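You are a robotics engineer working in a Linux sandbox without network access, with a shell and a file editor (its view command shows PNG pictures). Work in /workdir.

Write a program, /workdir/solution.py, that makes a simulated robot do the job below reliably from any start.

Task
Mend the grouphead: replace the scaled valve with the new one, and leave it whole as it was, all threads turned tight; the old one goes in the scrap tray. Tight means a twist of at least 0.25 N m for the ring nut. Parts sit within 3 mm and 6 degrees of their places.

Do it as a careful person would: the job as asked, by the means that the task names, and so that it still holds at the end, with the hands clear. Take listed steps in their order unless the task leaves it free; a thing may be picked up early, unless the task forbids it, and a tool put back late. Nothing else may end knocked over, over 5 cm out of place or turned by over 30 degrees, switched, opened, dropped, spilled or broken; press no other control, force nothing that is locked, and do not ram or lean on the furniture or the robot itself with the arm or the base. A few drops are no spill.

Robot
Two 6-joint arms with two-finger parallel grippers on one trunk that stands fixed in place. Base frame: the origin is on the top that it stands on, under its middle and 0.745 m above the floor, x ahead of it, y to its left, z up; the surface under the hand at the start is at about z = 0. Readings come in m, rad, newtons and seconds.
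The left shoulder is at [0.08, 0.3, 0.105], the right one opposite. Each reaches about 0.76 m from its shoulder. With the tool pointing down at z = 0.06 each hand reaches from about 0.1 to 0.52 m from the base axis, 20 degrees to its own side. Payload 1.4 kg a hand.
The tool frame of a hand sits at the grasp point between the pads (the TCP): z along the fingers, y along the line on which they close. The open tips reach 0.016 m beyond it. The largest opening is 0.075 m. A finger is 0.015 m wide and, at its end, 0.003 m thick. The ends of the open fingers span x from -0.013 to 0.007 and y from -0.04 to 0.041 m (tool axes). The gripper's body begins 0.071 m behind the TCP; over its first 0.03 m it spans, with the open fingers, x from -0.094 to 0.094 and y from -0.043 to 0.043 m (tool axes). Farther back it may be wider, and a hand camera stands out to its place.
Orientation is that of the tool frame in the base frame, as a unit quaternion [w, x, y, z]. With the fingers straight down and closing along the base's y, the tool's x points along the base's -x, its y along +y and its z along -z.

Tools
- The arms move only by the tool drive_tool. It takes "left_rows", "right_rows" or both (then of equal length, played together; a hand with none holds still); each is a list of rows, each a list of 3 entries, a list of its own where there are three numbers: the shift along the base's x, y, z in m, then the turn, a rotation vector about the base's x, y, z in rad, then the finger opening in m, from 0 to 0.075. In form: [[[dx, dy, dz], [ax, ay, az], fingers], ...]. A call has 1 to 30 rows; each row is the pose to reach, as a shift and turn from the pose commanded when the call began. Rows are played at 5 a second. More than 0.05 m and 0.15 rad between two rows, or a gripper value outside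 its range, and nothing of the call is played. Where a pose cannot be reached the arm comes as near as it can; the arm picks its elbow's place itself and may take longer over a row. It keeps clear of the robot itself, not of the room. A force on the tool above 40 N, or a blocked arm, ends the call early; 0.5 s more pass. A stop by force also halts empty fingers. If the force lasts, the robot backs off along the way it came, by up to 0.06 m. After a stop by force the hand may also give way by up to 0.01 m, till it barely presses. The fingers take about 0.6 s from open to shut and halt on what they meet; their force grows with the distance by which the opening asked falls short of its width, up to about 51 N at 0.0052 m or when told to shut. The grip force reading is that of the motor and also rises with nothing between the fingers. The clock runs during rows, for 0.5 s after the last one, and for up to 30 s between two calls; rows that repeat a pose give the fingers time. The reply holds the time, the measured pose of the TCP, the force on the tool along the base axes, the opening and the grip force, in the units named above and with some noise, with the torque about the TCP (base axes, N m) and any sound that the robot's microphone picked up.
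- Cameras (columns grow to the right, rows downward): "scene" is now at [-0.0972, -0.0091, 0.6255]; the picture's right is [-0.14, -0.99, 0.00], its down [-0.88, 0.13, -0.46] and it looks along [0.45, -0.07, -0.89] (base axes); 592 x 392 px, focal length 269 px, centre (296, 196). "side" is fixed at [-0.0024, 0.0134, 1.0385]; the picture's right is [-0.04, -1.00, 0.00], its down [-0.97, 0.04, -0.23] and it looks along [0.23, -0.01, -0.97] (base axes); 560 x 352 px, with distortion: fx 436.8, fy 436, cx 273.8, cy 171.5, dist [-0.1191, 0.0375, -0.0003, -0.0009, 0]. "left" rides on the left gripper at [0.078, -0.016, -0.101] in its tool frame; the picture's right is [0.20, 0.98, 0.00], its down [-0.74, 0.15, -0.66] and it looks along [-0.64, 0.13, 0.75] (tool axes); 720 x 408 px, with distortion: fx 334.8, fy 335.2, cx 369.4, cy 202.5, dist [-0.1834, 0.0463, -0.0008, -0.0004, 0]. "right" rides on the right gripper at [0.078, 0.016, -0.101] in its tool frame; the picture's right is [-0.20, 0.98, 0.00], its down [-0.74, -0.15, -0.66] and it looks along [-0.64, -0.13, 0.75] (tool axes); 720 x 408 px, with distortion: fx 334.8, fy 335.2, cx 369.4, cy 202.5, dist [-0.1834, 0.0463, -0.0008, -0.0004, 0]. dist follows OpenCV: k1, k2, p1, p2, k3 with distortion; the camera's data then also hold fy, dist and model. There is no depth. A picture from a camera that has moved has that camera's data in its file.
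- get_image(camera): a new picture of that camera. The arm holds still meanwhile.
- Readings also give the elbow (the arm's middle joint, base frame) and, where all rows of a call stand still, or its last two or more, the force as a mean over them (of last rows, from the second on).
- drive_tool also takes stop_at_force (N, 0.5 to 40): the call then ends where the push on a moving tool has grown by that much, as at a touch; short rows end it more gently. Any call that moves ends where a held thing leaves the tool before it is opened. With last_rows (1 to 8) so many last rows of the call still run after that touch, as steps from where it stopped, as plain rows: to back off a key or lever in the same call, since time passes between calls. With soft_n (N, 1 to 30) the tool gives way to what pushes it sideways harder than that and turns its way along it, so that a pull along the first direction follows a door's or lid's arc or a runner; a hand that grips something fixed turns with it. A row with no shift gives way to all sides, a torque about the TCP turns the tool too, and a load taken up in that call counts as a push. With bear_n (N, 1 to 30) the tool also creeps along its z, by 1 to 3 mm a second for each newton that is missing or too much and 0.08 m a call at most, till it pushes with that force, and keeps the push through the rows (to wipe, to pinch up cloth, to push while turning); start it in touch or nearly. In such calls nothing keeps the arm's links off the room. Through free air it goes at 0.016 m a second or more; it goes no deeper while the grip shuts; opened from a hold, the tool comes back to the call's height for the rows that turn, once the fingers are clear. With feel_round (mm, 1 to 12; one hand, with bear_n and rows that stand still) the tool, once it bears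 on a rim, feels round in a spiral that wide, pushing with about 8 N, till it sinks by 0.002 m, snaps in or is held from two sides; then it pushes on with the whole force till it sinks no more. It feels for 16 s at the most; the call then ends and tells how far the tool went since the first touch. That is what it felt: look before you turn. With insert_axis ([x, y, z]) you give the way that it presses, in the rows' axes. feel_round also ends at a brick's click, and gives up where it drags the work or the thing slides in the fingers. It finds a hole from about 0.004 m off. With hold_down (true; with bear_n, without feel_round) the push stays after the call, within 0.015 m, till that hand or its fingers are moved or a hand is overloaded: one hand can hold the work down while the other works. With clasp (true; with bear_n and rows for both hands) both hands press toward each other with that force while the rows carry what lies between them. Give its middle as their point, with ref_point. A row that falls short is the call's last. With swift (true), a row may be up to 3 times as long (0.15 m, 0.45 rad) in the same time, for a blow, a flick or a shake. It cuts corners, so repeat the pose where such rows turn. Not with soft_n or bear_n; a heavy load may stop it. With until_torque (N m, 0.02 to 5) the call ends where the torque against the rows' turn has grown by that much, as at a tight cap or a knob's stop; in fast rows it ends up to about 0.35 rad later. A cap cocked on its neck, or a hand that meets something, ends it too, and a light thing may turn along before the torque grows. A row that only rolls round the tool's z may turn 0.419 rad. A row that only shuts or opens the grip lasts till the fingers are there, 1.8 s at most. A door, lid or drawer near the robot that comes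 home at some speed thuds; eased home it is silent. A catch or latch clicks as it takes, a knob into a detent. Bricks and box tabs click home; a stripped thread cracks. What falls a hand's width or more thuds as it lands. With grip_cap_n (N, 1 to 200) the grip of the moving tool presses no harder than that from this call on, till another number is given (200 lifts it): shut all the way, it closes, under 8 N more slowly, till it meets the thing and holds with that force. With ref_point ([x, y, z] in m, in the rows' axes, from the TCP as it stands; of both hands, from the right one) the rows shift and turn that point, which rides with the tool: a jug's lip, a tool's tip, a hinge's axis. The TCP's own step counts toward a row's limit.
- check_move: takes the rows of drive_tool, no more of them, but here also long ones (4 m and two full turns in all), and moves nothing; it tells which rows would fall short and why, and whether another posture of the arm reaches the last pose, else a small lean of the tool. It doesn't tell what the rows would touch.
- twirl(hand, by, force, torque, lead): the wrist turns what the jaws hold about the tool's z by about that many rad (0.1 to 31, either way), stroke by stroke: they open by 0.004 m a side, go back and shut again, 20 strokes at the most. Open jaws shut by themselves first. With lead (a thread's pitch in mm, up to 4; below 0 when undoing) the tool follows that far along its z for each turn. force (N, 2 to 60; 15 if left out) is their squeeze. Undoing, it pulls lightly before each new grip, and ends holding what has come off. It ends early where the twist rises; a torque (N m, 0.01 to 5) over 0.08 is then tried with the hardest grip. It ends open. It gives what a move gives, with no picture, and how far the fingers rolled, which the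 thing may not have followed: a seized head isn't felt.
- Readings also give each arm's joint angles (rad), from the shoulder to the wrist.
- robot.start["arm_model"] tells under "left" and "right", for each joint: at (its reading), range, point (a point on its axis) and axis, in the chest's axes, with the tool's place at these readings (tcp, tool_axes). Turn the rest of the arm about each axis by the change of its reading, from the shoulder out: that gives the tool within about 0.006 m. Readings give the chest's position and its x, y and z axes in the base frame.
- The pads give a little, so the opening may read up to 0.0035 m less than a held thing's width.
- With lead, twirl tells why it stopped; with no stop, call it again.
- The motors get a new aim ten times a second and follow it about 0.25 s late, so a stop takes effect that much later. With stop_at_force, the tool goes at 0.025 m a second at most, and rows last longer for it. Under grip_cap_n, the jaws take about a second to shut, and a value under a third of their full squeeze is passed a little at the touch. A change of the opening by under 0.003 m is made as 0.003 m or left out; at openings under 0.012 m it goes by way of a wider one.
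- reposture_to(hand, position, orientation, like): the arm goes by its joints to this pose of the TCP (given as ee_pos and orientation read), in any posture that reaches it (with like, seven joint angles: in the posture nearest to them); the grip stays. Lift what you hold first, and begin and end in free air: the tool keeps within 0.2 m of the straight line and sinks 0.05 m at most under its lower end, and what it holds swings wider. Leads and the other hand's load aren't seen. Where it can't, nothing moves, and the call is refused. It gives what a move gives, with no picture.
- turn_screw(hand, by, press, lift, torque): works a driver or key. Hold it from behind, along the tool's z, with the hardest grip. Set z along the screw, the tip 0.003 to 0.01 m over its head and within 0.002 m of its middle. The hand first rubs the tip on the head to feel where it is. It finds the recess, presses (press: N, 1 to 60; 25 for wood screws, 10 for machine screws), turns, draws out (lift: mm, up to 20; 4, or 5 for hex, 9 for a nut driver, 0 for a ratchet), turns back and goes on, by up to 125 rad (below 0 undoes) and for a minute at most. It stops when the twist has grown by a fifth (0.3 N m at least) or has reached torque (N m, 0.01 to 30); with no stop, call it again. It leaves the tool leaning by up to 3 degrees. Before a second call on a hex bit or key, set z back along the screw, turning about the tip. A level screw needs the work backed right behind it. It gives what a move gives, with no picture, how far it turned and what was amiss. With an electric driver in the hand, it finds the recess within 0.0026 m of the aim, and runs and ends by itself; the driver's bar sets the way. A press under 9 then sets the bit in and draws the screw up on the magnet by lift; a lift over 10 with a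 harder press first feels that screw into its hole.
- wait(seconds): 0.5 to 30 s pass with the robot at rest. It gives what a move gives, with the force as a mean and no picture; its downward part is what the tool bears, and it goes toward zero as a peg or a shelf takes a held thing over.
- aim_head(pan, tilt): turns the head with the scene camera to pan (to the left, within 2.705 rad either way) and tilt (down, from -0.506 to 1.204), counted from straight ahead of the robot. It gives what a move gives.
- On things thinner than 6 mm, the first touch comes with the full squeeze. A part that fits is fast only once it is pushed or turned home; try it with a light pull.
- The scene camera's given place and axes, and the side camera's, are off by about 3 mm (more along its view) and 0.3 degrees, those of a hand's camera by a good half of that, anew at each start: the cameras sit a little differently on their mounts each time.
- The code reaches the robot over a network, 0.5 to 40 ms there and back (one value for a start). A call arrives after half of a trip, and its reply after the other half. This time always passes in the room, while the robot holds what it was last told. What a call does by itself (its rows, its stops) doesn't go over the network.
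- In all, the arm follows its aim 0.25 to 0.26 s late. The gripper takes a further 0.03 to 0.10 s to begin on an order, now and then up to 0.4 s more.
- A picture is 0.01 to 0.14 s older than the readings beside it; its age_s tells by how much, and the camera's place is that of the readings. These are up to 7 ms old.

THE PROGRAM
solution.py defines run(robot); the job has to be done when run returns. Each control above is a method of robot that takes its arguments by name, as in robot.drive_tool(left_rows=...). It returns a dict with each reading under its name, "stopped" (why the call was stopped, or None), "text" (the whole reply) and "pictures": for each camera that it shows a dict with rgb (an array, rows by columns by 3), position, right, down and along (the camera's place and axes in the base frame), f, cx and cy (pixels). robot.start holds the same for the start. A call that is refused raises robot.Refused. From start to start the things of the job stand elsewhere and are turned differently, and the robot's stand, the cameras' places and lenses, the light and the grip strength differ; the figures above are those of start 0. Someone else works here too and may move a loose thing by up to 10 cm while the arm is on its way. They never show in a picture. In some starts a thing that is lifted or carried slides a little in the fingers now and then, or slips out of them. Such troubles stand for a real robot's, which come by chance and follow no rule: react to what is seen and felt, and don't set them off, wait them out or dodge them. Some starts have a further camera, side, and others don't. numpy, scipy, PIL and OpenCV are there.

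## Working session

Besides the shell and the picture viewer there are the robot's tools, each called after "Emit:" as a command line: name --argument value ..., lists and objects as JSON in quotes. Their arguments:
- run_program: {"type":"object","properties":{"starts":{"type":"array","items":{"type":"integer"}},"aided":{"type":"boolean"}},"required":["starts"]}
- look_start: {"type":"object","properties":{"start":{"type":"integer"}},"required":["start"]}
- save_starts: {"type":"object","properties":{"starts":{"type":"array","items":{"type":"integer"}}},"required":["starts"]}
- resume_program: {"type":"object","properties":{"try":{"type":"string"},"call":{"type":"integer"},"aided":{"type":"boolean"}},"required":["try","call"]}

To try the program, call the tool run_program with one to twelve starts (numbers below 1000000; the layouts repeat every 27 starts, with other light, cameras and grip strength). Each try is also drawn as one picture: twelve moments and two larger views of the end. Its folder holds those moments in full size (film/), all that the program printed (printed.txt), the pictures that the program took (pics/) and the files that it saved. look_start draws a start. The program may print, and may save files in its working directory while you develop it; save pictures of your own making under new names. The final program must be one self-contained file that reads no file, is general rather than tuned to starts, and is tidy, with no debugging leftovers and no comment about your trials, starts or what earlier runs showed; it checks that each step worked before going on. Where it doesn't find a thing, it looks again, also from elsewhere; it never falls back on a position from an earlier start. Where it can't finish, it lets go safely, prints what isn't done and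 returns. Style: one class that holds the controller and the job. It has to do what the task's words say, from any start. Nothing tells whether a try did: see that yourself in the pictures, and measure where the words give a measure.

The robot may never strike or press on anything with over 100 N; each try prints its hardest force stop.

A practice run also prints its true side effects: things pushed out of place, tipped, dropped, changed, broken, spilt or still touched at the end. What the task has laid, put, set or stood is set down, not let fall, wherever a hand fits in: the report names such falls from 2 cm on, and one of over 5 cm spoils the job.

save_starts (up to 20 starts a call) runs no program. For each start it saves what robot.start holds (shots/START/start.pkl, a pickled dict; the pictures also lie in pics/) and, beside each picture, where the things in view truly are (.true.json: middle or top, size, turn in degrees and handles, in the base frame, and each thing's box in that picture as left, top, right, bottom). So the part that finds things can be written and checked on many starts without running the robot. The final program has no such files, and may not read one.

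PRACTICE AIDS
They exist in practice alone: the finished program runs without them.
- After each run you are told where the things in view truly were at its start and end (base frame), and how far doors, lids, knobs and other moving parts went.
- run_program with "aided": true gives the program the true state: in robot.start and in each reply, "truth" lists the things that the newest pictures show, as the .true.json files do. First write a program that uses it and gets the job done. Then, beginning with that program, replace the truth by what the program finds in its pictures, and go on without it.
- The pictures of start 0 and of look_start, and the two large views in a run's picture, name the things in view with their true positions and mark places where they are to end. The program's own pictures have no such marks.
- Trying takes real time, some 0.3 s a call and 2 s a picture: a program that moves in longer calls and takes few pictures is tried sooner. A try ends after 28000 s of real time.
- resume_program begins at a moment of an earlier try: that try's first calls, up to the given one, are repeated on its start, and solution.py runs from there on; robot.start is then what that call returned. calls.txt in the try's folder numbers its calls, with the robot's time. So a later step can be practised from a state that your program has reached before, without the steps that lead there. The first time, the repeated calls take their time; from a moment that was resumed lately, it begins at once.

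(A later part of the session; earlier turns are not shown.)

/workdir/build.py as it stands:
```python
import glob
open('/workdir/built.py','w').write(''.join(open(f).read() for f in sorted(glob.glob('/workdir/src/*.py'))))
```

```bash
cd /workdir; cat src/h_job.py src/e_look.py
```

```text
    # ---- the ring nut

    def plan_strokes(self):
        """The arm and the tool poses round the nut, relative to its seat, that give the longest strokes."""
        options, headings = [], np.arange(-np.pi, np.pi, 0.1)
        for arm, lean in product(self.arms, np.arange(0, 0.45, 0.07)):
            away = self.seat(self.nut)[:3, 3] - arm.chain.offsets[0]
            grips = turn(Z, np.arctan2(away[1], away[0]) + headings) @ rise(self.nut.holds[0][0]) @ turn(Y, -lean) @ DOWNWARD
            tools = pose(self.grouphead()[:3, 3]) @ rise(self.nut.seat + np.array([0, 0.012])) @ grips[:, None]
            cost = self.rate(arm, tools, OPEN, self.surroundings(arm, but=self.nut))
            fine = (cost < np.inf) & (np.abs(self.joints_for(arm, tools)[:, 0, 5]) < 1.75)
            for run in np.split(np.arange(len(fine)), np.flatnonzero(~fine)):
                run = run[fine[run]]
                if len(run) > 8:
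                    options.append((len(run) * 0.1 - 6 * lean, arm, grips[run]))
        if not options:
            raise RuntimeError('no arm can turn the ring nut')
        return max(options, key=lambda option: option[0])[1:]

    def on_nut(self, grips):
        return pose(self.seat(self.nut)[:3, 3]) @ grips

    def over_nut(self, arm, grips):
        """A tool pose clear above the nut, at the middle of the stroke, leaning as little as the reach allows."""
        tools = rise(0.045) @ self.on_nut(grips[len(grips) // 2]) @ turn(Y, -np.arange(0, 0.8, 0.05))
        return tools[np.argmax(joint_room(arm.chain, self.joints_for(arm, tools)) > 0.04)]

    def swing(self, arm, grips, index):
        """Swing the open fingers round the nut to one of the grips."""
        now = length(turn_between(grips, self.tool(arm))).argmin()
        way = np.linspace(now, index, abs(index - now) + 1).round().astype(int)
        self.follow(arm, self.joints_for(arm, self.on_nut(grips[way])))

    def reach_nut(self, arm, grips):
        self.rest(self.other(arm))
        arm.opening = OPEN
        self.arrive(arm, self.over_nut(arm, grips), True)
        self.glide(arm, self.on_nut(grips[len(grips) // 2]))

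    def leave_nut(self, arm, grips):
        self.swing(arm, grips, len(grips) // 2)
        self.glide(arm, self.over_nut(arm, grips))

    def regrip_nut(self, arm, grips, squeeze):
        """Shut the fingers on the nut at the first of the grips."""
        self.swing(arm, grips, 0)
        self.look(arm)
        self.settle(arm, self.on_nut(grips[0]))
        self.relax(arm)
        self.squeeze(arm, 0.0, grip_cap_n=squeeze)
        self.check_nut(arm)

    def check_nut(self, arm):
        if abs(self.reading[arm.name + '_opening'] - self.nut.holds[0][1]) > 0.004:
            raise RuntimeError('the ring nut is not between the fingers')

    def stroke(self, arm, angle, sink=0.0, **options):
        """Turn the held nut along its thread. False if the robot ended the stroke early."""
        first, axis = self.tool(arm), pose(self.seat(self.nut)[:3, 3])
        angles = np.linspace(0, angle, int(abs(angle) / 0.1) + 2)[1:]
        tools = rise(angles * PITCH / (2 * np.pi) - sink) @ axis @ turn(Z, angles) @ inverse(axis) @ first
        whole = self.follow(arm, self.joints_for(arm, tools), free=False, **options)
        turned = (turn_between(first, self.tool(arm))[2] - angle / 2 + np.pi) % (2 * np.pi) - np.pi + angle / 2
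        self.nut.loosened = np.clip(self.nut.loosened + turned * PITCH / (2 * np.pi), 0, THREAD)
        self.cov[HEAD, HEAD] += np.diag([0.001, 0.001, 0.02]) ** 2
        self.check_nut(arm)
        return whole

    def rises(self, arm):
        """Try the held nut with a light pull."""
        tool = self.tool(arm)
        self.glide(arm, rise(0.006) @ tool, free=False)
        risen = self.miss(arm, tool)[2]
        self.glide(arm, tool, free=False)
        return risen > 0.0035

    def unscrew(self):
        """Undo the nut until a light pull lifts it."""
        arm, grips = self.plan_strokes()
        self.reach_nut(arm, grips)
        for _ in range(25):
            self.regrip_nut(arm, grips, self.nut.squeeze)
            self.stroke(arm, 0.1 * (len(grips) - 1))
            free = self.nut.loosened > 0.9 * THREAD and self.rises(arm)
            self.squeeze(arm, OPEN)
            if free:
                return self.leave_nut(arm, grips)
        raise RuntimeError('the ring nut does not come off')

    def tighten(self, arm, grips):
        """Turn the nut on in small steps with the hardest grip. True once it bears the twist."""
        self.regrip_nut(arm, grips[max(0, len(grips) // 2 - 5):], 200)
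        first, axis, twists = self.tool(arm), pose(self.seat(self.nut)[:3, 3]), [0.0]
        for angle in np.arange(0.03, 0.8, 0.03):
            self.follow(arm, self.joints_for(arm, axis @ turn(Z, -angle) @ inverse(axis) @ first[None]), free=False)
            twists.append(self.reading[arm.name + '_ft_torque'][2])
            if min(twists[-2:]) > TIGHT:
                break
        self.check_nut(arm)
        self.relax(arm)
        self.squeeze(arm, OPEN)
        return min(twists[-2:]) > TIGHT

    def screw_down(self):
        """Run the nut down its thread and tighten it. It stays loose if it jams early or never gets to an end."""
        arm, grips = self.plan_strokes()
        grips, angle, jams = grips[::-1], 0.1 * (len(grips) - 1), 0
        self.reach_nut(arm, grips)
        for _ in range(int(2 * np.pi * (THREAD / PITCH + 3) / angle) + 3):
            self.regrip_nut(arm, grips, self.nut.squeeze)
            whole = self.stroke(arm, -angle, 0.0015, until_torque=0.3)
            self.squeeze(arm, OPEN)
            self.renew_aim(arm)
            jams = 0 if whole else jams + 1
            self.tight = not whole and self.nut.loosened < PITCH and self.tighten(arm, grips)
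            if self.tight or jams > 2:
                break
        self.leave_nut(arm, grips)

    # ---- the job

    def survey(self):
        """Find the things from above, and learn each arm's errors from a few looks at the grouphead."""
        view = read_view(self.robot.start['pictures']['scene'])
        self.board = self.seek('grouphead', self.find_board, view)
        self.leaflet = self.find_leaflet(view)
        self.tray = self.find_tray(view)
        for arm in self.arms:
            list(self.views_of(carry(self.board, 0.11 * Z[None])[0], (0.3, 0.25), [arm]))
        self.new_valve.last_seen = carry(self.board, np.array([(*SOCKETS[0], 0)]))[0]
        self.scene = self.overview()
        if self.leaflet is None:
            self.leaflet = self.find_leaflet(self.scene)
        self.find(self.new_valve)

    def take_off(self, part):
        """Take a part off the grouphead and stand it on the board."""
        def off():
            return not part.fitted and length((middle_of(part, part.frame) - self.grouphead()[:3, 3])[:2]) > 0.03
        self.bring(part, self.free_spots, off)

    def scrap(self, part):
        """Lay a part in the tray, and see that it lies there."""
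        def lies_there():
            if self.in_tray(part, part.frame):
                part.frame, merit = self.near(part, middle_of(part, part.frame))
                if merit < 0.6:
                    self.lose(part, part.frame)
                    raise RuntimeError(f'the {part.name} is not seen in the tray')
            return self.in_tray(part, part.frame)
        self.bring(part, self.tray_spots, lies_there)

    def put_in(self, part):
        """Put a part on its seat."""
        self.bring(part, self.station, lambda: part.fitted)

    def back_off(self):
        """After a mishap, open the fingers that hold nothing and rise clear."""
        for arm in self.arms:
            if arm.held is None and arm.opening == 0:
                self.squeeze(arm, OPEN if self.reading[arm.name + '_opening'] > 0.03 else 0.04)
            if not arm.resting and self.clearance(arm, arm.joints, self.obstacles()) < 0.015:
                ways = rise(np.array([0.04, 0.03, 0.02, 0.01, 0.0])) @ self.tool(arm)
                self.glide(arm, ways[np.argmax(joint_room(arm.chain, self.joints_for(arm, ways)) > 0)], free=False)

    def persist(self, step, *parts):
        """Do a step, taking it up again after each mishap. False if it keeps failing."""
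        for attempt in range(ATTEMPTS):
            try:
                if attempt:
                    self.back_off()
                step(*parts)
                return True
            except (RuntimeError, self.robot.Refused) as mishap:
                print('Mishap:', mishap)
        return False

    def withdraw(self):
        """Set down whatever is still held, and put both arms aside."""
        self.back_off()
        for arm in self.arms:
            if arm.held is not None:
                self.leave(arm, self.free_spots(arm.held))
        for arm in self.arms:
            self.rest(arm)

    def mend(self):
        """Do the steps in their order, and put the top together anew if the nut does not get tight."""
        parts = self.nut, self.cover, self.spring
        opening = [('undo the ring nut', self.unscrew)] + [(f'take off the {part.name}', self.take_off, part) for part in parts]
        exchange = [('scrap the scaled valve', self.scrap, self.old_valve), ('fit the new valve', self.put_in, self.new_valve)]
        closing = [(f'fit the {part.name}', self.put_in, part) for part in parts[::-1]] + [('tighten the ring nut', self.screw_down)]
        steps, repeats = [('find the things', self.survey)] + opening + exchange + closing, 2
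        while steps and self.persist(*steps[0][1:]):
            steps.pop(0)
            if not steps and not self.tight and repeats:
                steps, repeats = opening + closing, repeats - 1
        self.persist(self.withdraw)
        if self.tight:
            print('The grouphead is mended.')
        else:
            print('Not done:', '; '.join(step[0] for step in steps or closing[-1:]))

def run(robot):
    Mender(robot).mend()
    # ---- seeing

    def snap(self, camera):
        return read_view(self.robot.get_image(camera=camera)['pictures'][camera])

    def board_edges(self, eye):
        (x0, y0, _), (x1, y1, top) = BOARD
        corners = np.array([(x0, y0, top), (x1, y0, top), (x1, y1, top), (x0, y1, top)])
        edges = [line(first, last, outward, LIGHT if (eye - first) @ outward > -0.003 else ANY, 0.01)
                 for first, last, outward in zip(corners, np.roll(corners, -1, 0), (-Y, X, Y, -X))]
        if eye[2] < 0.4:
            edges += [circle(np.array([x, y, SOCKET_TOP]), 0.0035, DARK, 0.003) for x, y in SOCKETS]
        return np.vstack(edges)

    def grouphead_edges(self, eye):
        plate = block_outline(*PLATE, 0.005, eye, DARK, 0.005)
        upright = block_outline(*UPRIGHT, 0.0026, eye, DARK, 0.005)
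        behind = upright[:, :3] + unit(upright[:, :3] - eye) * np.linspace(0, 0.15, 30)[:, None, None]
        edges = [plate, upright[distance([box(np.eye(4), *PLATE)], behind).min(0) > 0.002]]
        if not self.nut.fitted:
            edges.append(lathe_outline(MOUTH, eye, 0.003))
        return np.vstack(edges)

    def unhidden(self, outline, frame, but=None):
        """An outline function that leaves out what other things hide."""
        solids = self.fixtures() + self.loose_things(but)

        def visible(eye):
            edges = outline(eye)
            points = carry(frame, edges[:, :3] + 0.003 * edges[:, 6:9])
            return edges[in_sight(solids, points, carry(frame, eye[None])[0], 0.006)]
        return visible

    def cover_hand(self, arm, view):
        """Mark what the gripper hides in its own camera's picture."""
        into, half = inverse(self.mount(arm, self.mean)), self.reading[arm.name + '_opening'] / 2
        for side in (-1, 1):
            finger = carry(into, (FINGER_HULL + half * Y) * [1, side, 1])
            paint(view, view.blind, finger[:6])
            paint(view, view.blind, finger[4:])
        paint(view, view.blind, carry(into, np.array(list(product((0.010, -0.02), (-0.064, 0.064), (-0.063, -0.08))))))
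        view.blind = cv2.dilate(view.blind, np.ones((7, 7)))

    def look(self, arm):
        """Take a picture with a hand camera and learn from it where the arm and the grouphead are."""
        view = self.snap(arm.name)
        half = self.reading[arm.name + '_opening'] / 2
        if half > 0.03:
            fingers = np.vstack([line((first + half * Y) * flip, (last + half * Y) * flip, outward * flip, DARK, 0.0025)
                                 for first, last, outward in FINGER_EDGES for flip in (X + Y + Z, X - Y + Z)])
            fit = fit_edges(view, [(lambda s: inverse(self.mount(arm, s)), lambda eye: fingers)], self.mean, self.cov)
            if fit.share[0] > 0.6:
                self.mean, self.cov = fit.mean, fit.cov
        self.cover_hand(arm, view)
        view.frame = self.camera(arm, self.mean)
        view.tracked = self.board is not None and self.track(arm, view)
        view.frame = self.camera(arm, self.mean)
        return view

    def track(self, arm, view):
        """Update the belief from the edges of board and grouphead. True if the grouphead was seen."""
        if arm.held is not None:
            view = blanked(view, lathe_solids(self.tool(arm) @ arm.in_hand, arm.held.sections), 0.002)
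        bodies = [(lambda s: inverse(self.camera(arm, s)) @ self.board, self.unhidden(self.board_edges, self.board)),
                  (lambda s: inverse(self.camera(arm, s)) @ self.grouphead(s),
                   self.unhidden(self.grouphead_edges, self.grouphead()))]
        drift = np.zeros(len(self.mean))
        drift[arm.own][PASSING], drift[HEAD] = 0.001, (0.0003, 0.0003, 0.003)
        for doubt in (1, 8):
            fit = fit_edges(view, bodies, self.mean, self.cov + np.diag((doubt * drift) ** 2))
            if fit.found.sum() > max(15, 0.62 * fit.count.sum()):
                self.mean, self.cov = fit.mean, fit.cov
                return fit.found[1] > max(12, 0.5 * fit.count[1])
        return False

    def viewpoints(self, arm, target, away):
        """Tool poses from which the hand camera sees the target, best first."""
        headings, leans = np.meshgrid(np.arange(-np.pi, np.pi, 0.26), np.arange(-0.3, 0.9, 0.15))
        tools = turn(Z, headings.ravel()) @ turn(Y, -leans.ravel()) @ DOWNWARD
        sight = carry(arm.mount, away * unit(np.array([[0, -0.2, 1]])))[0]
        tools[:, :3, 3] = target - tools[:, :3, :3] @ sight
        solids = self.surroundings(arm)
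        cost = self.rate(arm, tools[:, None], OPEN, solids) + leans.ravel() ** 2
        tools = tools[[i for i in np.argsort(cost) if cost[i] < np.inf]]
        if len(tools):
            tools = tools[self.clearance(arm, self.joints_for(arm, tools), solids) > 0.025]
        return [tool for tool in tools if in_sight(solids, target[None], (tool @ arm.mount)[:3, 3], 0.03)[0]]

    def views_of(self, target, distances, arms=None):
        """Pictures of a place from different sides, by the nearer hand as far as it can take them."""
        taken = []
        for away in distances:
            for arm in arms or sorted(self.arms, key=lambda arm: length(arm.chain.offsets[0] - target)):
                tools = [tool for tool in self.viewpoints(arm, target, away)
                         if all(length(turn_between(tool, other)) > 0.8 for other in taken)]
                if tools:
                    self.rest(self.other(arm))
                    arm.opening = OPEN if arm.held is None else arm.opening
                    self.travel(arm, tools[0])
                    taken.append(tools[0])
                    yield self.look(arm)
                    break

    def overview(self):
        """A picture from the head with both arms out of the way."""
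        for arm in self.arms:
            self.rest(arm)
        return self.snap('scene')

    def seek(self, name, find, view):
        """Find a thing in a picture, or else in further ones from the head and the hands."""
        def views():
            yield view
            yield self.overview()
            for y in (0.1, -0.1):
                yield from self.views_of(np.array([0.3, y, 0.08]), (0.34, 0.3))

        for found in map(find, views()):
            if found is not None:
                return found
        raise RuntimeError(f'the {name} is not to be seen')

    def from_above(self, view, image, height):
        """An image laid onto a level plane in 2 mm cells, and the cells' positions."""
        cells = np.stack(np.meshgrid(np.arange(0.08, 0.7, 0.002), np.arange(-0.6, 0.6, 0.002), [height], indexing='ij'), -1)
        return sample(image, project(view, cells[:, :, 0]), np.nan), cells[:, :, 0]

    def fit_flat(self, view, outline, guess, spread, height=0.0):
        """Fit the place (x, y, yaw) of something that stands level."""
        body = lambda s: inverse(view.frame) @ flat(s) @ rise(height), outline
        return fit_edges(view, [body], np.array(guess, float), np.diag(spread) ** 2)

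    def find_board(self, view):
        """Find the board by the grouphead's dark plate with white board on both sides."""
        light, cells = self.from_above(view, view.channels[DARK], PLATE[1][2])
        light = np.nan_to_num(light - np.nanmean(light))
        grid = np.stack(np.meshgrid(*[np.arange(-0.2, 0.201, 0.002)] * 2, [0.02], indexing='ij'), -1)[:, :, 0]
        merits, yaws = [], np.arange(-0.6, 0.61, 0.15)
        for yaw in yaws:
            gap = distance([box(turn(Z, yaw), PLATE[0], PLATE[1][:2] + (1,)), ], grid + 0.5 * Z)
            dome = distance([cylinder(turn(Z, yaw), -0.05, 0, -1, 1, 0.05)], grid)
            plate, around = (gap < 0) & (dome > 0), (gap > 0.004) & (gap < 0.03)
            merits.append(cv2.filter2D(light, -1, around / around.sum() - plate / plate.sum()))
        merit, fits = np.max(merits, 0), []

        def outline(eye):
            return np.vstack([self.board_edges(eye), block_outline(*PLATE, 0.005, eye, DARK, 0.005)])

        for _ in range(5):
            cell = np.unravel_index(merit.argmax(), merit.shape)
            guess = *cells[cell][:2], yaws[np.argmax(merits, 0)[cell]]
            fits.append(self.fit_flat(view, outline, guess, (0.01, 0.01, 0.1)))
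            merit[length(cells - cells[cell]) < 0.05] = -np.inf
        best = max(fits, key=lambda fit: fit.strength[0])
        return flat(best.mean) if best.share[0] > 0.5 else None

    def find_grouphead(self, view):
        """Find how far the grouphead has been shifted and turned on the board."""
        body, shifts = (lambda s: inverse(view.frame) @ self.board @ flat(s), self.grouphead_edges), np.arange(-0.1, 0.11, 0.04)
        fits = [fit_edges(view, [body], np.array(guess), np.diag([0.02, 0.02, 0.2]) ** 2)
                for guess in product(shifts, shifts, (-0.3, 0.3))]
        best = max(fits, key=lambda fit: fit.strength[0])
        return best.mean if best.share[0] > 0.5 else None

    def sees_grouphead(self, arm):
        return any(view.tracked for view in self.views_of(self.grouphead()[:3, 3] + 0.1 * Z, (0.26, 0.22), [arm]))

    def arrive(self, arm, tool, at_grouphead):
        """Travel to a pose and look. If the grouphead matters and is not recognised, check it from elsewhere."""
        self.travel(arm, tool)
        view = self.look(arm)
        if view.tracked or not at_grouphead:
            return view
        if self.sees_grouphead(arm):
            self.travel(arm, tool)
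            return self.look(arm)
        self.mean[HEAD] = self.seek('grouphead', self.find_grouphead, self.overview())
        self.cov[HEAD, HEAD] += np.diag([0.005, 0.005, 0.04]) ** 2
        self.sees_grouphead(arm)
        raise RuntimeError('the grouphead is not where it was')

    def find_leaflet(self, view):
        """Find the leaflet behind the board by its outline and its dark panel."""
        def outline(eye):
            edges = []
            for (low, high), kind, step in ((LEAFLET, LIGHT, 0.02), (LEAFLET_PANEL, DARK, 0.006)):
                corners = np.array([(0, low[1], low[2]), (0, high[1], low[2]), (0, high[1], high[2]), (0, low[1], high[2])])
                edges += [line(first, last, outward, kind, step)
                          for first, last, outward in zip(corners, np.roll(corners, -1, 0), (-Z, Y, Z, -Y))]
            edges = np.vstack(edges)
            edges[:, :9] = (edges[:, :9].reshape(-1, 3) @ spin(LEAFLET_LEAN * Y).T).reshape(-1, 9)
            return edges

        yaw = np.arctan2(self.board[1, 0], self.board[0, 0])
        guesses = carry(self.board, np.array([(0.16, y, 0) for y in np.arange(-0.24, 0.25, 0.04)]))
        fits = [self.fit_flat(view, outline, (x, y, yaw), (0.02, 0.02, 0.08)) for x, y, _ in guesses]
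        best = max(fits, key=lambda fit: fit.strength[0])
        return flat(best.mean) if best.share[0] > 0.5 else None

    def tray_edges(self, eye):
        return block_outline(*TRAY, 0.005, eye, RED, 0.005)

    def find_tray(self, view):
        """Find the red tray in a picture."""
        redness, cells = self.from_above(view, -view.channels[RED], BOARD_TOP + TRAY[1][2] / 2)
        count, labels, stats, _ = cv2.connectedComponentsWithStats(np.uint8(redness > np.nanmedian(redness) + 0.5))
        fits = []
        for label in np.flatnonzero((stats[:, 4] > 500) & (stats[:, 4] < 5000)):
            middle = cells[labels == label].mean(0)
            height = min(self.ground(middle), BOARD_TOP)
            for yaw in np.arange(0, np.pi, np.pi / 6):
                fits.append((self.fit_flat(view, self.tray_edges, (*middle[:2], yaw), (0.008, 0.008, 0.2), height), height))
        if fits:
            best, height = max(fits, key=lambda pair: pair[0].strength[0])
            if best.share[0] > 0.45:
                return flat(best.mean) @ rise(height)
        return None

    def tray_stays(self, view):
        """Check the tray's place in a hand's picture, and find it anew if it is not there."""
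        before, (x, y, height) = self.tray, self.tray[:3, 3]
        guess = x, y, np.arctan2(before[1, 0], before[0, 0])
        fit = self.fit_flat(view, self.unhidden(self.tray_edges, before), guess, (0.006, 0.006, 0.06), height)
        if fit.found[0] > max(12, 0.5 * fit.count[0]):
            self.tray = flat(fit.mean) @ rise(height)
            return length((self.tray - before)[:3, 3]) < 0.01
        self.tray = None
        self.tray = self.seek('scrap tray', self.find_tray, view)
        return False

    def ground(self, point):
        """The height of the table, the board, the grouphead's plate or the tray's floor under a point."""
        floors = [(self.board, *BOARD), (self.grouphead(), *PLATE)]
        if self.tray is not None:
            floors.append((self.tray, TRAY[0], TRAY[1][:2] + (TRAY_FLOOR,)))
        return max([0.0] + [frame[2, 3] + high[2] for frame, low, high in floors
                            if distance([box(frame, low[:2] + (-1,), high[:2] + (1,))], point[None])[0] < 0])
```

```bash
cd /workdir; cat src/c_vision.py; cat harness.py; cat rep.py; cat show.sh; cat ed.py; cat solution.py
```

```text
# ------------------------------------------------------------------ vision
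# An edge point is a row: position, direction along the edge, outward direction, kind.

def read_view(picture):
    """A picture with its lens, its given pose and the channels in which edges are sought."""
    rgb = picture['rgb'].astype(np.float32)
    red, green, blue = np.moveaxis(rgb + 12, 2, 0)
    grey = np.log((red + green + blue) / 3)
    smooth, disc = cv2.GaussianBlur(grey, (0, 0), 0.8), cv2.getStructuringElement(cv2.MORPH_ELLIPSE, (9, 9))
    stripes = cv2.morphologyEx(smooth, cv2.MORPH_CLOSE, disc) - cv2.morphologyEx(smooth, cv2.MORPH_OPEN, disc)
    axes = Rotation.from_matrix(np.transpose([picture['right'], picture['down'], picture['along']])).as_matrix()
    return Record(rgb=rgb, frame=pose(picture['position'], axes), blind=np.zeros(grey.shape, np.uint8),
                  focal=np.array([picture['f'], picture.get('fy', picture['f'])]),
                  centre=np.array([picture['cx'], picture['cy']]), lens=np.array(picture.get('dist', np.zeros(5))),
                  channels={DARK: grey, LIGHT: -grey, ANY: grey, BRASS: np.log(blue / green), RED: np.log(green / red),
                            STRIPED: -2 * cv2.GaussianBlur(np.minimum(stripes, 0.3), (0, 0), 1.0)})


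def distort(view, xy):
    k1, k2, p1, p2, k3 = view.lens
    x, y = xy[..., 0], xy[..., 1]
    r2 = np.minimum(x * x + y * y, 4)
    gain = 1 + r2 * (k1 + r2 * (k2 + r2 * k3))
    return np.stack([x * gain + 2 * p1 * x * y + p2 * (r2 + 2 * x * x),
                     y * gain + 2 * p2 * x * y + p1 * (r2 + 2 * y * y)], -1)


def pixels(view, points):
    """Pixels of points given in the camera's frame."""
    return distort(view, points[..., :2] / np.maximum(points[..., 2:], 1e-3)) * view.focal + view.centre


def project(view, points):
    return pixels(view, carry(inverse(view.frame), points))


def on_level(view, pixel, height):
    """Where the rays through pixels meet a level plane."""
    seen = (np.asarray(pixel, float) - view.centre) / view.focal
    xy = seen.copy()
    for _ in range(30):
        xy += seen - distort(view, xy)
    ray = np.concatenate([xy, np.ones_like(xy[..., :1])], -1) @ view.frame[:3, :3].T
    return view.frame[:3, 3] + ray * (height - view.frame[2, 3]) / np.minimum(ray[..., 2:], -1e-3)


def sample(image, pixel, outside=0.0):
    where = pixel.astype(np.float32).reshape(-1, pixel.shape[-2], 2)
    values = cv2.remap(image, where, None, cv2.INTER_LINEAR, borderMode=cv2.BORDER_CONSTANT, borderValue=outside)
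    return values.reshape(pixel.shape[:-1] + image.shape[2:])


def unseen(view, pixel):
    return sample(view.blind, pixel, 1) > 0


def paint(view, image, corners):
    """Fill the convex hull of points, given in the camera's frame, into an image."""
    shares = np.linspace(0, 1, 5)[:, None, None, None]
    points = (corners[:, None] * shares + corners[None] * (1 - shares)).reshape(-1, 3)
    points = points[points[:, 2] > 0.3 * length(points)]
    if len(points) > 2:
        cv2.fillConvexPoly(image, cv2.convexHull(np.round(pixels(view, points)).astype(np.int32)), 1)


def blanked(view, solids, margin):
    """A copy of a view in which the solids are blanked out."""
    blind = view.blind.copy()
    for into, half in solids:
        half = half + margin
        if len(half) == 2:
            corners = np.vstack([circle(z * Z, half[0], ANY, half[0] / 2)[:, :3] for z in (-half[1], half[1])])
        else:
            corners = half * np.array(list(product((-1, 1), repeat=3)))
        paint(view, blind, carry(inverse(into @ view.frame), corners))
    return Record(**{**vars(view), 'blind': blind})


def line(first, last, outward, kind, step):
    first, last = np.array(first, float), np.array(last, float)
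    count = max(1, round(length(last - first) / step))
    points = first + (np.arange(count)[:, None] + 0.5) / count * (last - first)
    return np.hstack([points, np.tile(np.r_[unit(last - first), outward, kind], (count, 1))])


def circle(centre, radius, kind, step):
    count = max(8, round(2 * np.pi * radius / step))
    outward = spin(np.outer(np.arange(count) * 2 * np.pi / count, Z))[:, :, 0]
    return np.hstack([centre + radius * outward, np.cross(Z, outward), outward, np.full((count, 1), kind)])


def block_outline(low, high, rounding, eye, kind, step):
    """The silhouette of a block with rounded edges."""
    corners, axes, edges = (np.array(low) + rounding, np.array(high) - rounding), np.eye(3), []
    for k, side_i, side_j in product(range(3), (0, 1), (0, 1)):
        i, j = (k + 1) % 3, (k + 2) % 3
        first = corners[0].copy()
        first[i], first[j] = corners[side_i][i], corners[side_j][j]
        last = first + axes[k] * (corners[1] - corners[0])
        out_i, out_j = axes[i] * (2 * side_i - 1), axes[j] * (2 * side_j - 1)
        bearing = (eye - first) @ (out_i + 1j * out_j)
        for angle in np.angle(bearing) + np.array([-1, 1]) * np.arccos(min(1, rounding / abs(bearing))):
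            if np.cos(angle) > 0 and np.sin(angle) > 0:
                outward = out_i * np.cos(angle) + out_j * np.sin(angle)
                edges.append(line(first + rounding * outward, last + rounding * outward, outward, kind, step))
    return np.vstack(edges + [np.zeros((0, 10))])


def lathe_solids(frame, sections):
    return [cylinder(frame, 0, 0, bottom, top, radius) for bottom, top, radius, _ in sections]


def lathe_outline(sections, eye, step):
    """The silhouette of a turned part, given as (bottom, top, radius, kind) sections along z."""
    edges, away = [], length(eye[:2])
    for bottom, top, radius, kind in sections:
        if away > 1.1 * radius:
            for angle in np.arctan2(eye[1], eye[0]) + np.array([-1, 1]) * np.arccos(radius / away):
                outward = np.array([np.cos(angle), np.sin(angle), 0])
                edges.append(line(radius * outward + bottom * Z, radius * outward + top * Z, outward, kind, step))
        for height, sign in ((bottom, -1), (top, 1)):
            rim = circle(height * Z, radius, kind, step)
            sight = eye - rim[:, :3]
            contour = ((sight * rim[:, 6:9]).sum(1) > 0) != (sign * sight[:, 2] > 0)
            rim[:, 6:9] = unit(rim[:, 6:9] + sign * Z)
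            edges.append(rim[contour])
    edges = np.vstack(edges)
    solids = lathe_solids(np.eye(4), sections)
    free = distance(solids, edges[:, :3] + 0.0006 * edges[:, 6:9]) > 0.0003
    return edges[free & in_sight(solids, edges[:, :3], eye, 0.001, -0.0002)]


def part_outline(part, eye):
    """A part's edge points. Brass counts double on a part that also mirrors its surroundings."""
    edges = lathe_outline(part.sections, eye, 0.002)
    rings = [circle(height * Z, radius, ANY, 0.002) for height, radius in part.rings if (eye[2] > height) == (height > 0)]
    return np.vstack([edges] + rings + [edges[edges[:, 9] == BRASS]] * (part.sections[-1][3] != BRASS))


def middle_of(part, frame):
    return frame[..., :3, 3] + part.height / 2 * frame[..., :3, 2]


def displaced(part, frame, steps):
    """A part's pose after shifts and turns about its middle; two more numbers may widen and lengthen it."""
    rotation = spin(steps[..., 3:6]) @ frame[:3, :3]
    if steps.shape[-1] > 6:
        rotation = rotation * (1 + steps[..., None, [6, 6, 7]])
    return pose(middle_of(part, frame) + steps[..., :3], rotation) @ rise(-part.height / 2)


def edge_response(view, pixel, normal, kinds, reach):
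    """How well each place along each edge point's normal looks like that edge, in half pixels."""
    offsets = np.arange(-reach - 1, reach + 1.01, 0.5)
    across = pixel[:, None] + offsets[:, None] * normal[:, None]
    along = (normal[:, ::-1] * [1, -1])[:, None]
    response = np.zeros((len(pixel), len(offsets) - 4), np.float32)
    for kind in np.unique(kinds):
        rows = kinds == kind
        profile = sum(sample(view.channels[kind], across[rows] + k * along[rows], np.nan) for k in (-1, 0, 1)) / 3
        step = np.nan_to_num(profile[:, 4:] + profile[:, 3:-1] - profile[:, 1:-3] - profile[:, :-4]) / 2
        response[rows] = np.abs(step) if kind == ANY else step
    return offsets[2:-2], response * ~unseen(view, across[:, 2:-2])


def nearest_peaks(offsets, response, spread):
    """Offset and strength of the best response near the middle of each row."""
    left, middle, right = response[:, :-2], response[:, 1:-1], response[:, 2:]
    merit = middle * ((middle >= left) & (middle > right)) * np.exp(-0.5 * (offsets[1:-1] / spread) ** 2)
    best = np.arange(len(response)), merit.argmax(1)
    left, middle, right = left[best], middle[best], right[best]
    between = np.clip(0.5 * (left - right) / np.minimum(left - 2 * middle + right, -1e-9), -1, 1)
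    return offsets[1:-1][best[1]] + 0.5 * between, middle * (merit[best] > 0)


def linearise(view, bodies, state, basis):
    """Pixels, normals and kinds of the visible edge points, and their shift along each basis column."""
    states = state + 1e-3 * np.vstack([0 * state, basis.T])
    points, edges, owner = [], [], []
    for index, (place, outline) in enumerate(bodies):
        frames = place(states)
        own = outline(inverse(frames[0])[:3, 3])
        own = own[carry(frames[0], own[:, :3])[:, 2] > 0.02]
        ahead, beside = (carry(frames[0], own[:, :3] + 1e-4 * own[:, k:k + 3]) for k in (3, 6))
        points.append(np.concatenate([carry(frames, own[:, :3]), [ahead, beside]]))
        edges.append(own)
        owner += [index] * len(own)
    pixel, kinds = pixels(view, np.concatenate(points, 1)), np.vstack(edges)[:, 9]
    if not len(kinds):
        return None
    normal = unit(pixel[-2] - pixel[0])[:, ::-1] * [1, -1]
    normal *= np.where(((pixel[-1] - pixel[0]) * normal).sum(1) < 0, -1, 1)[:, None]
    shift = ((pixel[1:-2] - pixel[0]) * normal).sum(2).T / 1e-3
    seen = ~unseen(view, pixel[0]) & (np.abs(pixel[0] - view.centre) < view.centre + 20).all(1)
    if seen.sum() < 6:
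        return None
    return Record(pixel=pixel[0][seen], normal=normal[seen], kinds=kinds[seen], shift=shift[seen],
                  owner=np.array(owner)[seen])


def search_edges(view, edges, offset, scale):
    """Sample steps from the prior, shrunk by scale, and home in on the one that covers most edges."""
    reach = int(np.clip(3 * scale * np.percentile(length(edges.shift), 80), 5, 70))
    blur = max(1.0, reach / 12)
    offsets, response = edge_response(view, edges.pixel, edges.normal, edges.kinds, reach)
    response = cv2.dilate(np.clip(response, 0, 0.3), np.ones((1, int(2 * blur) | 1)))
    response = cv2.GaussianBlur(response, (0, 1), 2 * blur)
    axes = np.linalg.svd(edges.shift, full_matrices=False)[2][:10]
    shift, random = edges.shift @ axes.T, np.random.default_rng(0)
    middle, spread = np.zeros(len(axes)), scale ** 2 * np.eye(len(axes))
    for _ in range(6):
        steps = random.multivariate_normal(middle, spread, 1200)
        columns = np.clip(np.round(2 * (steps @ shift.T + reach)).astype(int), 0, len(offsets) - 1)
        merit = response[np.arange(len(response)), columns].mean(1) - 0.0015 * length(offset + steps @ axes) ** 2
        best = steps[np.argsort(-merit)[:30]]
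        middle, spread = best.mean(0), 1.5 * np.cov(best.T) + 1e-4 * scale ** 2 * np.eye(len(axes))
    return best[0] @ axes


def fit_edges(view, bodies, mean, cov, noise=0.7):
    """Refine a Gaussian belief so that the bodies' outlines lie on edges in the picture.

    Each body is a pair of functions: its poses in the camera's frame for a stack of states, and
    its edge points for an eye position. The result also tells how many points found their edge.
    """
    values, vectors = np.linalg.eigh(cov)
    basis = (vectors * np.sqrt(np.maximum(values, 0)))[:, values > 1e-14]
    offset, nothing = np.zeros(basis.shape[1]), np.zeros(len(bodies))
    failed = Record(mean=mean, cov=cov, count=nothing, found=nothing, share=nothing, strength=nothing, surprise=0.0)
    for scale in (1.0, 0.4, 0.15):
        edges = linearise(view, bodies, mean + basis @ offset, basis)
        if edges is None:
            return failed
        if scale * np.percentile(length(edges.shift), 80) < 1.2:
            break
        offset += search_edges(view, edges, offset, scale)
    for reach, width in ((5, 2.0), (4, 1.4), (3, 1.0), (3, 0.9)):
        edges = linearise(view, bodies, mean + basis @ offset, basis)
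        if edges is None:
            return failed
        miss, strength = nearest_peaks(*edge_response(view, edges.pixel, edges.normal, edges.kinds, reach), reach / 1.5)
        trust, step = np.clip((strength - 0.02) / 0.1, 0, 1), 0 * offset
        for _ in range(5):
            weight = trust / (1 + ((miss - edges.shift @ step) / width) ** 2) ** 2 / noise ** 2
            information = (edges.shift.T * weight) @ edges.shift + np.eye(len(offset))
            step = np.linalg.solve(information, (edges.shift.T * weight) @ miss - offset)
        offset += step
    hit = (np.abs(miss - edges.shift @ step) < 1.2) & (strength > 0.05)
    count, found, total = (np.bincount(edges.owner, w, len(bodies)) for w in (None, hit, hit * np.minimum(strength, 0.4)))
    return Record(mean=mean + basis @ offset, cov=basis @ np.linalg.inv(information) @ basis.T, count=count, found=found,
                  share=found / np.maximum(count, 1), strength=total / np.maximum(count, 1), surprise=length(offset))

from lib import *
import time,copy,traceback,os
class Tap:
    """logs all calls"""
    def __init__(s,robot):
        s.r=robot;s.start=robot.start;s.Refused=robot.Refused;s.log=[('start',{},robot.start)];s.truth={};s.note(robot.start);s.n=0;s.hook=None
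    def note(s,r):
        for t in r.get('truth',[]) or []:
            if 'centre' in t: s.truth[t['name']]=t
    def __getattr__(s,name):
        def f(**k):
            if s.hook: s.hook(name,k)
            r=getattr(s.r,name)(**k);s.log.append((name,k,r));s.note(r);s.n+=1
            x=[l for l in r['text'].split('\n') if l and not l.startswith(('left_','right_','chest','head','clock','taken','left joints','right joints'))]
            if x: print('   !!',s.n,name,x)
            return r
        return f
def mm(v): return np.round(np.asarray(v)*1000,1)
def tilt(f): return int(round(np.degrees(np.arccos(np.clip(f[2,2],-1,1)))))
_fit_edges=fit_edges;LAST=[None]
import lib
def _spy(*a,**k):
    LAST[0]=_fit_edges(*a,**k);return LAST[0]
lib.fit_edges=_spy;lib.ATTEMPTS=4
class Dbg(Mender):
    def snap(s,camera):
        v=super().snap(camera)
        if camera=='scene': s.keep('look%03d'%s.robot.n,arm='scene')
        return v
    def look(s,arm):
        before=s.tool(arm);v=super().look(arm);after=s.tool(arm);f=LAST[0]
        print(f'  look {s.robot.n} {arm.name} ok={v.tracked} found',f.found,f.share.round(2),'jump',mm(after[:3,3]-before[:3,3]),np.degrees(turn_between(before,after)).round(1),'head',mm(s.mean[HEAD]))
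        s.keep('look%03d'%s.robot.n,arm=arm.name);return v
    def keep(s,name,**k):
        d={a:b for a,b in vars(s).items() if a!='robot'};d['n']=s.robot.n;d.update(k);d['reading']={a:b for a,b in s.reading.items() if a!='pictures'}
        if d['scene'] is not None: d['scene']=Record(rgb=d['scene'].rgb.astype(np.uint8)) if name.startswith('step') else None
        pickle.dump(d,open(name+'.pkl','wb'))
    def load(s,f):
        d=pickle.load(open(f,'rb'));vars(s).update(d);s.robot.n=d['n']
        if s.scene is not None: s.scene.rgb=s.scene.rgb.astype(np.float32)
        for p,spec in zip(s.parts,(NUT,COVER,SPRING,OLD_VALVE,NEW_VALVE)): vars(p).update(spec)
    def plan(s,part,source,goal):
        t=time.time();p=super().plan(part,source,goal)
        if p.cost<np.inf: print(f' plan {part.name}: {p.arm.name} cost {p.cost:.2f} lean {180-tilt(p.in_hand)} pitch {180-tilt(p.tool)} gape {p.gape:.3f} inhand',mm(p.in_hand[:3,3]),f'{time.time()-t:.1f}s')
        else: print(' plan',part.name,'none',f'{time.time()-t:.1f}s')
        return p
    def settle(s,arm,tool,*a):
        n=s.robot.n;super().settle(arm,tool,*a);print(f'  settle {s.robot.n} n={s.robot.n-n} miss',mm(s.miss(arm,tool)))
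    def lower(s,arm,tool,*a,**k):
        n=s.robot.n;r=super().lower(arm,tool,*a,**k);print(f' lower {s.robot.n} {arm.held.name} n={s.robot.n-n} miss',mm(s.miss(arm,tool)),'F',s.reading[arm.name+'_ft_force']);return r
    def stroke(s,arm,angle,*a,**k):
        z=s.tool(arm)[2,3];r=super().stroke(arm,angle,*a,**k);R=s.reading
        print(f'  stroke {s.robot.n} {angle:.2f} whole {r} loos {s.nut.loosened*1000:.2f} dz {(s.tool(arm)[2,3]-z)*1000:.1f} F',R[arm.name+'_ft_force'],'T',R[arm.name+'_ft_torque']);return r
    def rises(s,arm):
        r=super().rises(arm);print('  rises',r);return r
    def tighten(s,arm,grips):
        n=s.robot.n;r=super().tighten(arm,grips);print(' tighten',r,'loos',mm(s.nut.loosened),[x[2][arm.name+'_ft_torque'][2] for x in s.robot.log[n-s.robot.n:] if x[0]=='drive_tool'][-16:]);return r
    def versus(s,part,frame):
        t=s.robot.truth.get(part.name);b=s.robot.truth.get('white parts board')
        if not t or not b: return f'tilt {tilt(frame)}'
        b=b['centre'];w=carry(s.board,(np.array(t['centre'])-[b[0]+0.015,b[1],0])[None])[0]
        return f"err {mm(middle_of(part,frame)-w)} tilt {tilt(frame)}/{t['tilt']}"
    def near(s,part,point):
        t=time.time();f,m=super().near(part,point);print(f' near {s.robot.n} {part.name}',mm(point),f'merit {m:.2f}',mm(middle_of(part,f)),s.versus(part,f),f'{time.time()-t:.0f}s');return f,m

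    def on_stack(s,part,views):
        f,m=super().on_stack(part,views);print(f' on_stack {s.robot.n} {part.name} views {len(views)} merit {m:.2f}',mm((f-s.seat(part))[:3,3]),s.versus(part,f));return f,m

    def confirm(s,part,view):
        old=part.frame
        try: super().confirm(part,view)
        finally: print(f' confirm {s.robot.n} {part.name} {LAST[0].found[0]:.0f}/{LAST[0].count[0]:.0f} moved',mm(LAST[0].mean[:3]),'before',s.versus(part,old),'after',s.versus(part,part.frame) if part.frame is not None else '')
    def measure_held(s,arm,view):
        old=s.tool(arm)@arm.in_hand;r=super().measure_held(arm,view)
        print(f' held {s.robot.n} {arm.held.name} seen {r.seen:.2f} foot',mm((r.frame-old)[:3,3]),'before',s.versus(arm.held,old),'after',s.versus(arm.held,r.frame));return r
    skip=0
    def persist(s,step,*parts):
        if s.skip>0: s.skip-=1;return True
        print('== step',s.robot.n,step.__name__,*[p.name for p in parts]);s.keep('step%03d'%s.robot.n);return super().persist(step,*parts)
    def back_off(s):
        s.keep('step%03d'%s.robot.n);super().back_off()
def guard(tap,f):
    import contextlib
    with open('dbg.txt','w',buffering=1) as out,contextlib.redirect_stdout(out):
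        try: f()
        except Exception: print('CRASH',traceback.format_exc())
    pickle.dump(tap.log,open('log.pkl','wb'))
    L=[l[:110] for l in open('dbg.txt').read().split('\n') if l.startswith(('Mishap','CRASH','Not done','The group')) or 'leant' in l]
    print('\n'.join(L[:7]+L[7:][-1:]))



def play(robot,resume={},cls=Dbg):
    """resume: start -> (run, call, steps to skip)"""
    S=int(os.getcwd().split('start')[-1].split('_')[0])
    if S in resume:
        robot.start=start(S);tap=Tap(robot);m=cls(tap);run,n,skip=resume[S]
        m.load(glob.glob(f'/workdir/runs/{run:03d}_start{S}*/step{n:03d}.pkl')[0]);m.skip=skip;tap.log+=[('skipped',{},{})]*n
    else: tap=Tap(robot);m=cls(tap)
    guard(tap,m.mend)
from harness import *
_logs={}
def rdir(run): return glob.glob('/workdir/runs/%03d_start%s'%(run if isinstance(run,tuple) else (run,'*')))[0]
def log(run):
    if run not in _logs:
        if len(_logs)>1: _logs.clear()
        _logs[run]=pickle.load(open(rdir(run)+'/log.pkl','rb'))
    return _logs[run]
def looks(run): return sorted(int(f[-7:-4]) for f in glob.glob(rdir(run)+'/look*.pkl'))
def state(run,n,cls=Mender):
    d=pickle.load(open(rdir(run)+f'/look{n:03d}.pkl','rb'));m=cls.__new__(cls);vars(m).update(d)
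    for p,spec in zip(m.parts,(NUT,COVER,SPRING,OLD_VALVE,NEW_VALVE)): vars(p).update(spec,height=spec['sections'][0][0]+spec['sections'][-1][1])
    r=log(run)[n][2];v=read_view(r['pictures'][d['arm']]);arm=None
    if d['arm']!='scene':
        arm=m.arms[d['arm']=='right'];m.cover_hand(arm,v);v.frame=m.camera(arm,m.mean)
    m.truth={t['name']:t for x in log(run)[:n+1] for t in x[2].get('truth',[]) or [] if 'centre' in t}
    return m,arm,v
def world(m,p):
    b=m.truth['white parts board']['centre'];return carry(m.board,(np.array(p)-[b[0]+0.015,b[1],0])[None])[0]
def where(m,arm,part):
    return m.tool(arm)@arm.in_hand if arm.held is part else m.seat(part) if part.fitted else part.frame
def crop(v,c,sc,half):
    x0,y0=np.round(c).astype(int)-half
    im=np.pad(v.rgb,((300,300),(300,300),(0,0)))[y0+300:y0+300+2*half,x0+300:x0+300+2*half]
    return bgr(Record(rgb=im),sc),np.array([x0,y0])
def zoom(v,frame,sections,sc=5,half=70,draw=True):
    im,o=crop(v,project(v,carry(frame,np.array([[0,0,sections[-1][1]/2]])))[0],sc,half)
    if draw:
        e=lathe_outline(sections,(inverse(frame)@v.frame)[:3,3],0.001);dots(im,project(v,carry(frame,e[:,:3]))-o,sc)
    return im
def cases():
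    """(run, look, part index) for the close views of fallen parts"""
    import re
    for s in(2,5,7,21):
        run=(18,s);L=open(rdir(run)+'/printed.txt').read().split('\n');k=[i for i,l in enumerate(L) if 'truth ring nut' in l][-1];p=-1
        for l in L[k:]:
            if 'truth' in l: p+=1
            if 'look' in l: yield run,int(l.split()[1]),p
def step(run,n,cls=Mender):
    d=pickle.load(open(rdir(run)+f'/step{n:03d}.pkl','rb'));m=cls.__new__(cls);vars(m).update(d)
    for p,spec in zip(m.parts,(NUT,COVER,SPRING,OLD_VALVE,NEW_VALVE)): vars(p).update(spec)
    return m
#!/bin/bash
f=$(ls -d /workdir/runs/$1_start$2)/dbg.txt; [ -f $f ] || f=${f%dbg.txt}printed.txt
grep -v '^  [a-z]' $f | grep -v '^$' | cut -c1-${3:-175}
def sub(f,a,b):
    s=open(f).read();assert s.count(a)==1,(f,a[:60],s.count(a));open(f,'w').write(s.replace(a,b))
def method(f,name,new):
    """replace a whole method/function by name"""
    import re
    s=open(f).read();m=re.search(r'^( *)def '+name+r'\(',s,re.M);assert m,name;ind=m.group(1)
    e=re.search(r'\n {0,%d}\S'%len(ind),s[m.end():])
    end=len(s) if not e else m.end()+1+e.start()
    gap='\n\n' if not ind else '\n'
    open(f,'w').write(s[:m.start()]+(new.strip('\n')+'\n'+gap if new.strip() else '')+s[end:])
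import sys;sys.path.insert(0,'/workdir')
from harness import *
def run(robot): play(robot)
```

```bash
cd /workdir; python build.py; ls runs | tail -14; ./show.sh 022 52 | sed -n '/put_in new valve/,$p' | head -60; df -h . | tail -1; du -sh runs
```

```text
020_start5
021_start5
022_start27
022_start29
022_start30
022_start37
022_start40
022_start45
022_start47
022_start48
022_start50
022_start51
022_start52
022_start53
== step 165 put_in new valve
 plan new valve none 7.1s
 plan new valve: left cost 0.87 lean 5 pitch 5 gape 0.044 inhand [ 5.2  0.  57.8] 2.8s
 plan new valve none 6.0s
 plan new valve: left cost 4.52 lean 57 pitch 42 gape 0.044 inhand [45.2  0.  42.2] 45.2s
 plan new valve: right cost 6.97 lean 114 pitch 1 gape 0.044 inhand [47.8  0.  -9.3] 3.7s
 confirm 167 new valve 76/99 moved [-0.  -0.4 -0.1] before err [ 0.3 -0.1  0.5] tilt 115/115 after err [ 0.2 -0.5  0.4] tilt 115/115
 held 178 new valve seen 0.59 foot [-0.9  0.7 -0.3] before err [ 0.2 -1.   1.1] tilt 99/100 after err [-0.7 -0.2  0.9] tilt 99/100
 lower 182 new valve n=2 miss [-0.7 -0.5  1.3] F [1.4, 1.5, 8.6]
 plan new valve: right cost 3.45 lean 57 pitch 42 gape 0.044 inhand [45.2  0.  42.2] 5.1s
 confirm 187 new valve 106/114 moved [-0.8 -0.3  0.2] before err [-0.7 -0.5 -0. ] tilt 99/99 after err [-1.4 -0.8  0.1] tilt 99/99
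Mishap: the fingers missed the new valve
 near 207 new valve [ 238. -224.   25.] merit 1.35 [ 246.8 -234.2    7.9] err [ 0.4  0.2 -1.1] tilt 98/99 36s
 plan new valve: right cost 3.90 lean 64 pitch 34 gape 0.044 inhand [47.4  0.  35.7] 3.8s
 confirm 210 new valve 98/116 moved [-2.1 -0.6  0.1] before err [ 0.4  0.2 -1.1] tilt 98/99 after err [-1.7 -0.4 -1. ] tilt 98/99
 held 225 new valve seen 0.77 foot [-0.5 -1.7 -1.1] before err [2.9 1.7 7.3] tilt 3/4 after err [2.8 0.6 6.2] tilt 4/4
 lower 233 new valve n=1 miss [ 13.4 -13.6  34.6] F [3.9, -1.3, 2.1]
 lower 236 new valve n=1 miss [ 2.6  3.1 31.1] F [-0.2, -0.6, 0.6]
 lower 239 new valve n=1 miss [ 1.6  5.5 30.9] F [-2.0, -2.5, 1.2]
 lower 242 new valve n=1 miss [ 1.5  4.8 31.1] F [-2.9, -2.3, -0.8]
Mishap: the new valve does not go down
 held 246 new valve seen 0.74 foot [0.5 0.9 0.1] before err [2.5 0.8 6.2] tilt 1/1 after err [2.6 1.2 6.3] tilt 1/1
 lower 254 new valve n=6 miss [2.8 3.4 6.2] F [-1.5, -1.5, 5.1]
 lower 257 new valve n=1 miss [-0.1  0.5  6.8] F [-3.2, -4.7, 2.2]
 lower 260 new valve n=1 miss [-0.7 -0.1  7.2] F [-5.3, -8.6, 4.2]
 lower 263 new valve n=1 miss [-0.1  0.1  7.4] F [-4.5, -6.8, 2.4]
Mishap: the new valve does not go down
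 held 267 new valve seen 0.71 foot [-1.6 -3.7  0.6] before err [6.4 5.6 5.5] tilt 1/13 after err [5.8 3.9 6. ] tilt 4/13
 lower 279 new valve n=5 miss [ 2.5  2.9 23.5] F [1.3, 2.7, 2.0]
 lower 284 new valve n=3 miss [2.3 4.  7.7] F [-1.3, -1.1, 4.4]
 lower 287 new valve n=1 miss [-0.7 -0.5  7.7] F [-6.4, -9.0, 2.4]
 lower 290 new valve n=1 miss [-0.   0.1  7.7] F [-5.7, -7.3, 3.6]
Mishap: the new valve does not go down
== step 291 withdraw
 plan new valve: left cost 1.63 lean 0 pitch 0 gape 0.044 inhand [ 0.  0. 58.] 0.7s
 plan new valve: right cost 5.27 lean 57 pitch 42 gape 0.044 inhand [45.2  0.  42.2] 15.1s
 held 295 new valve seen 0.66 foot [ 0.8 -1.1  3.5] before err [-2.3  0.1 -6.1] tilt 99/111 after err [-1.7 -0.6 -4.6] tilt 103/111
 lower 299 new valve n=2 miss [ 1.5  0.4 -0.7] F [-1.3, -0.9, 5.7]
Not done: fit the new valve; fit the valve spring; fit the valve cover; fit the ring nut; tighten the ring nut
/dev/vda        252G  4.1G   78G   6% /
2.4G	runs
```

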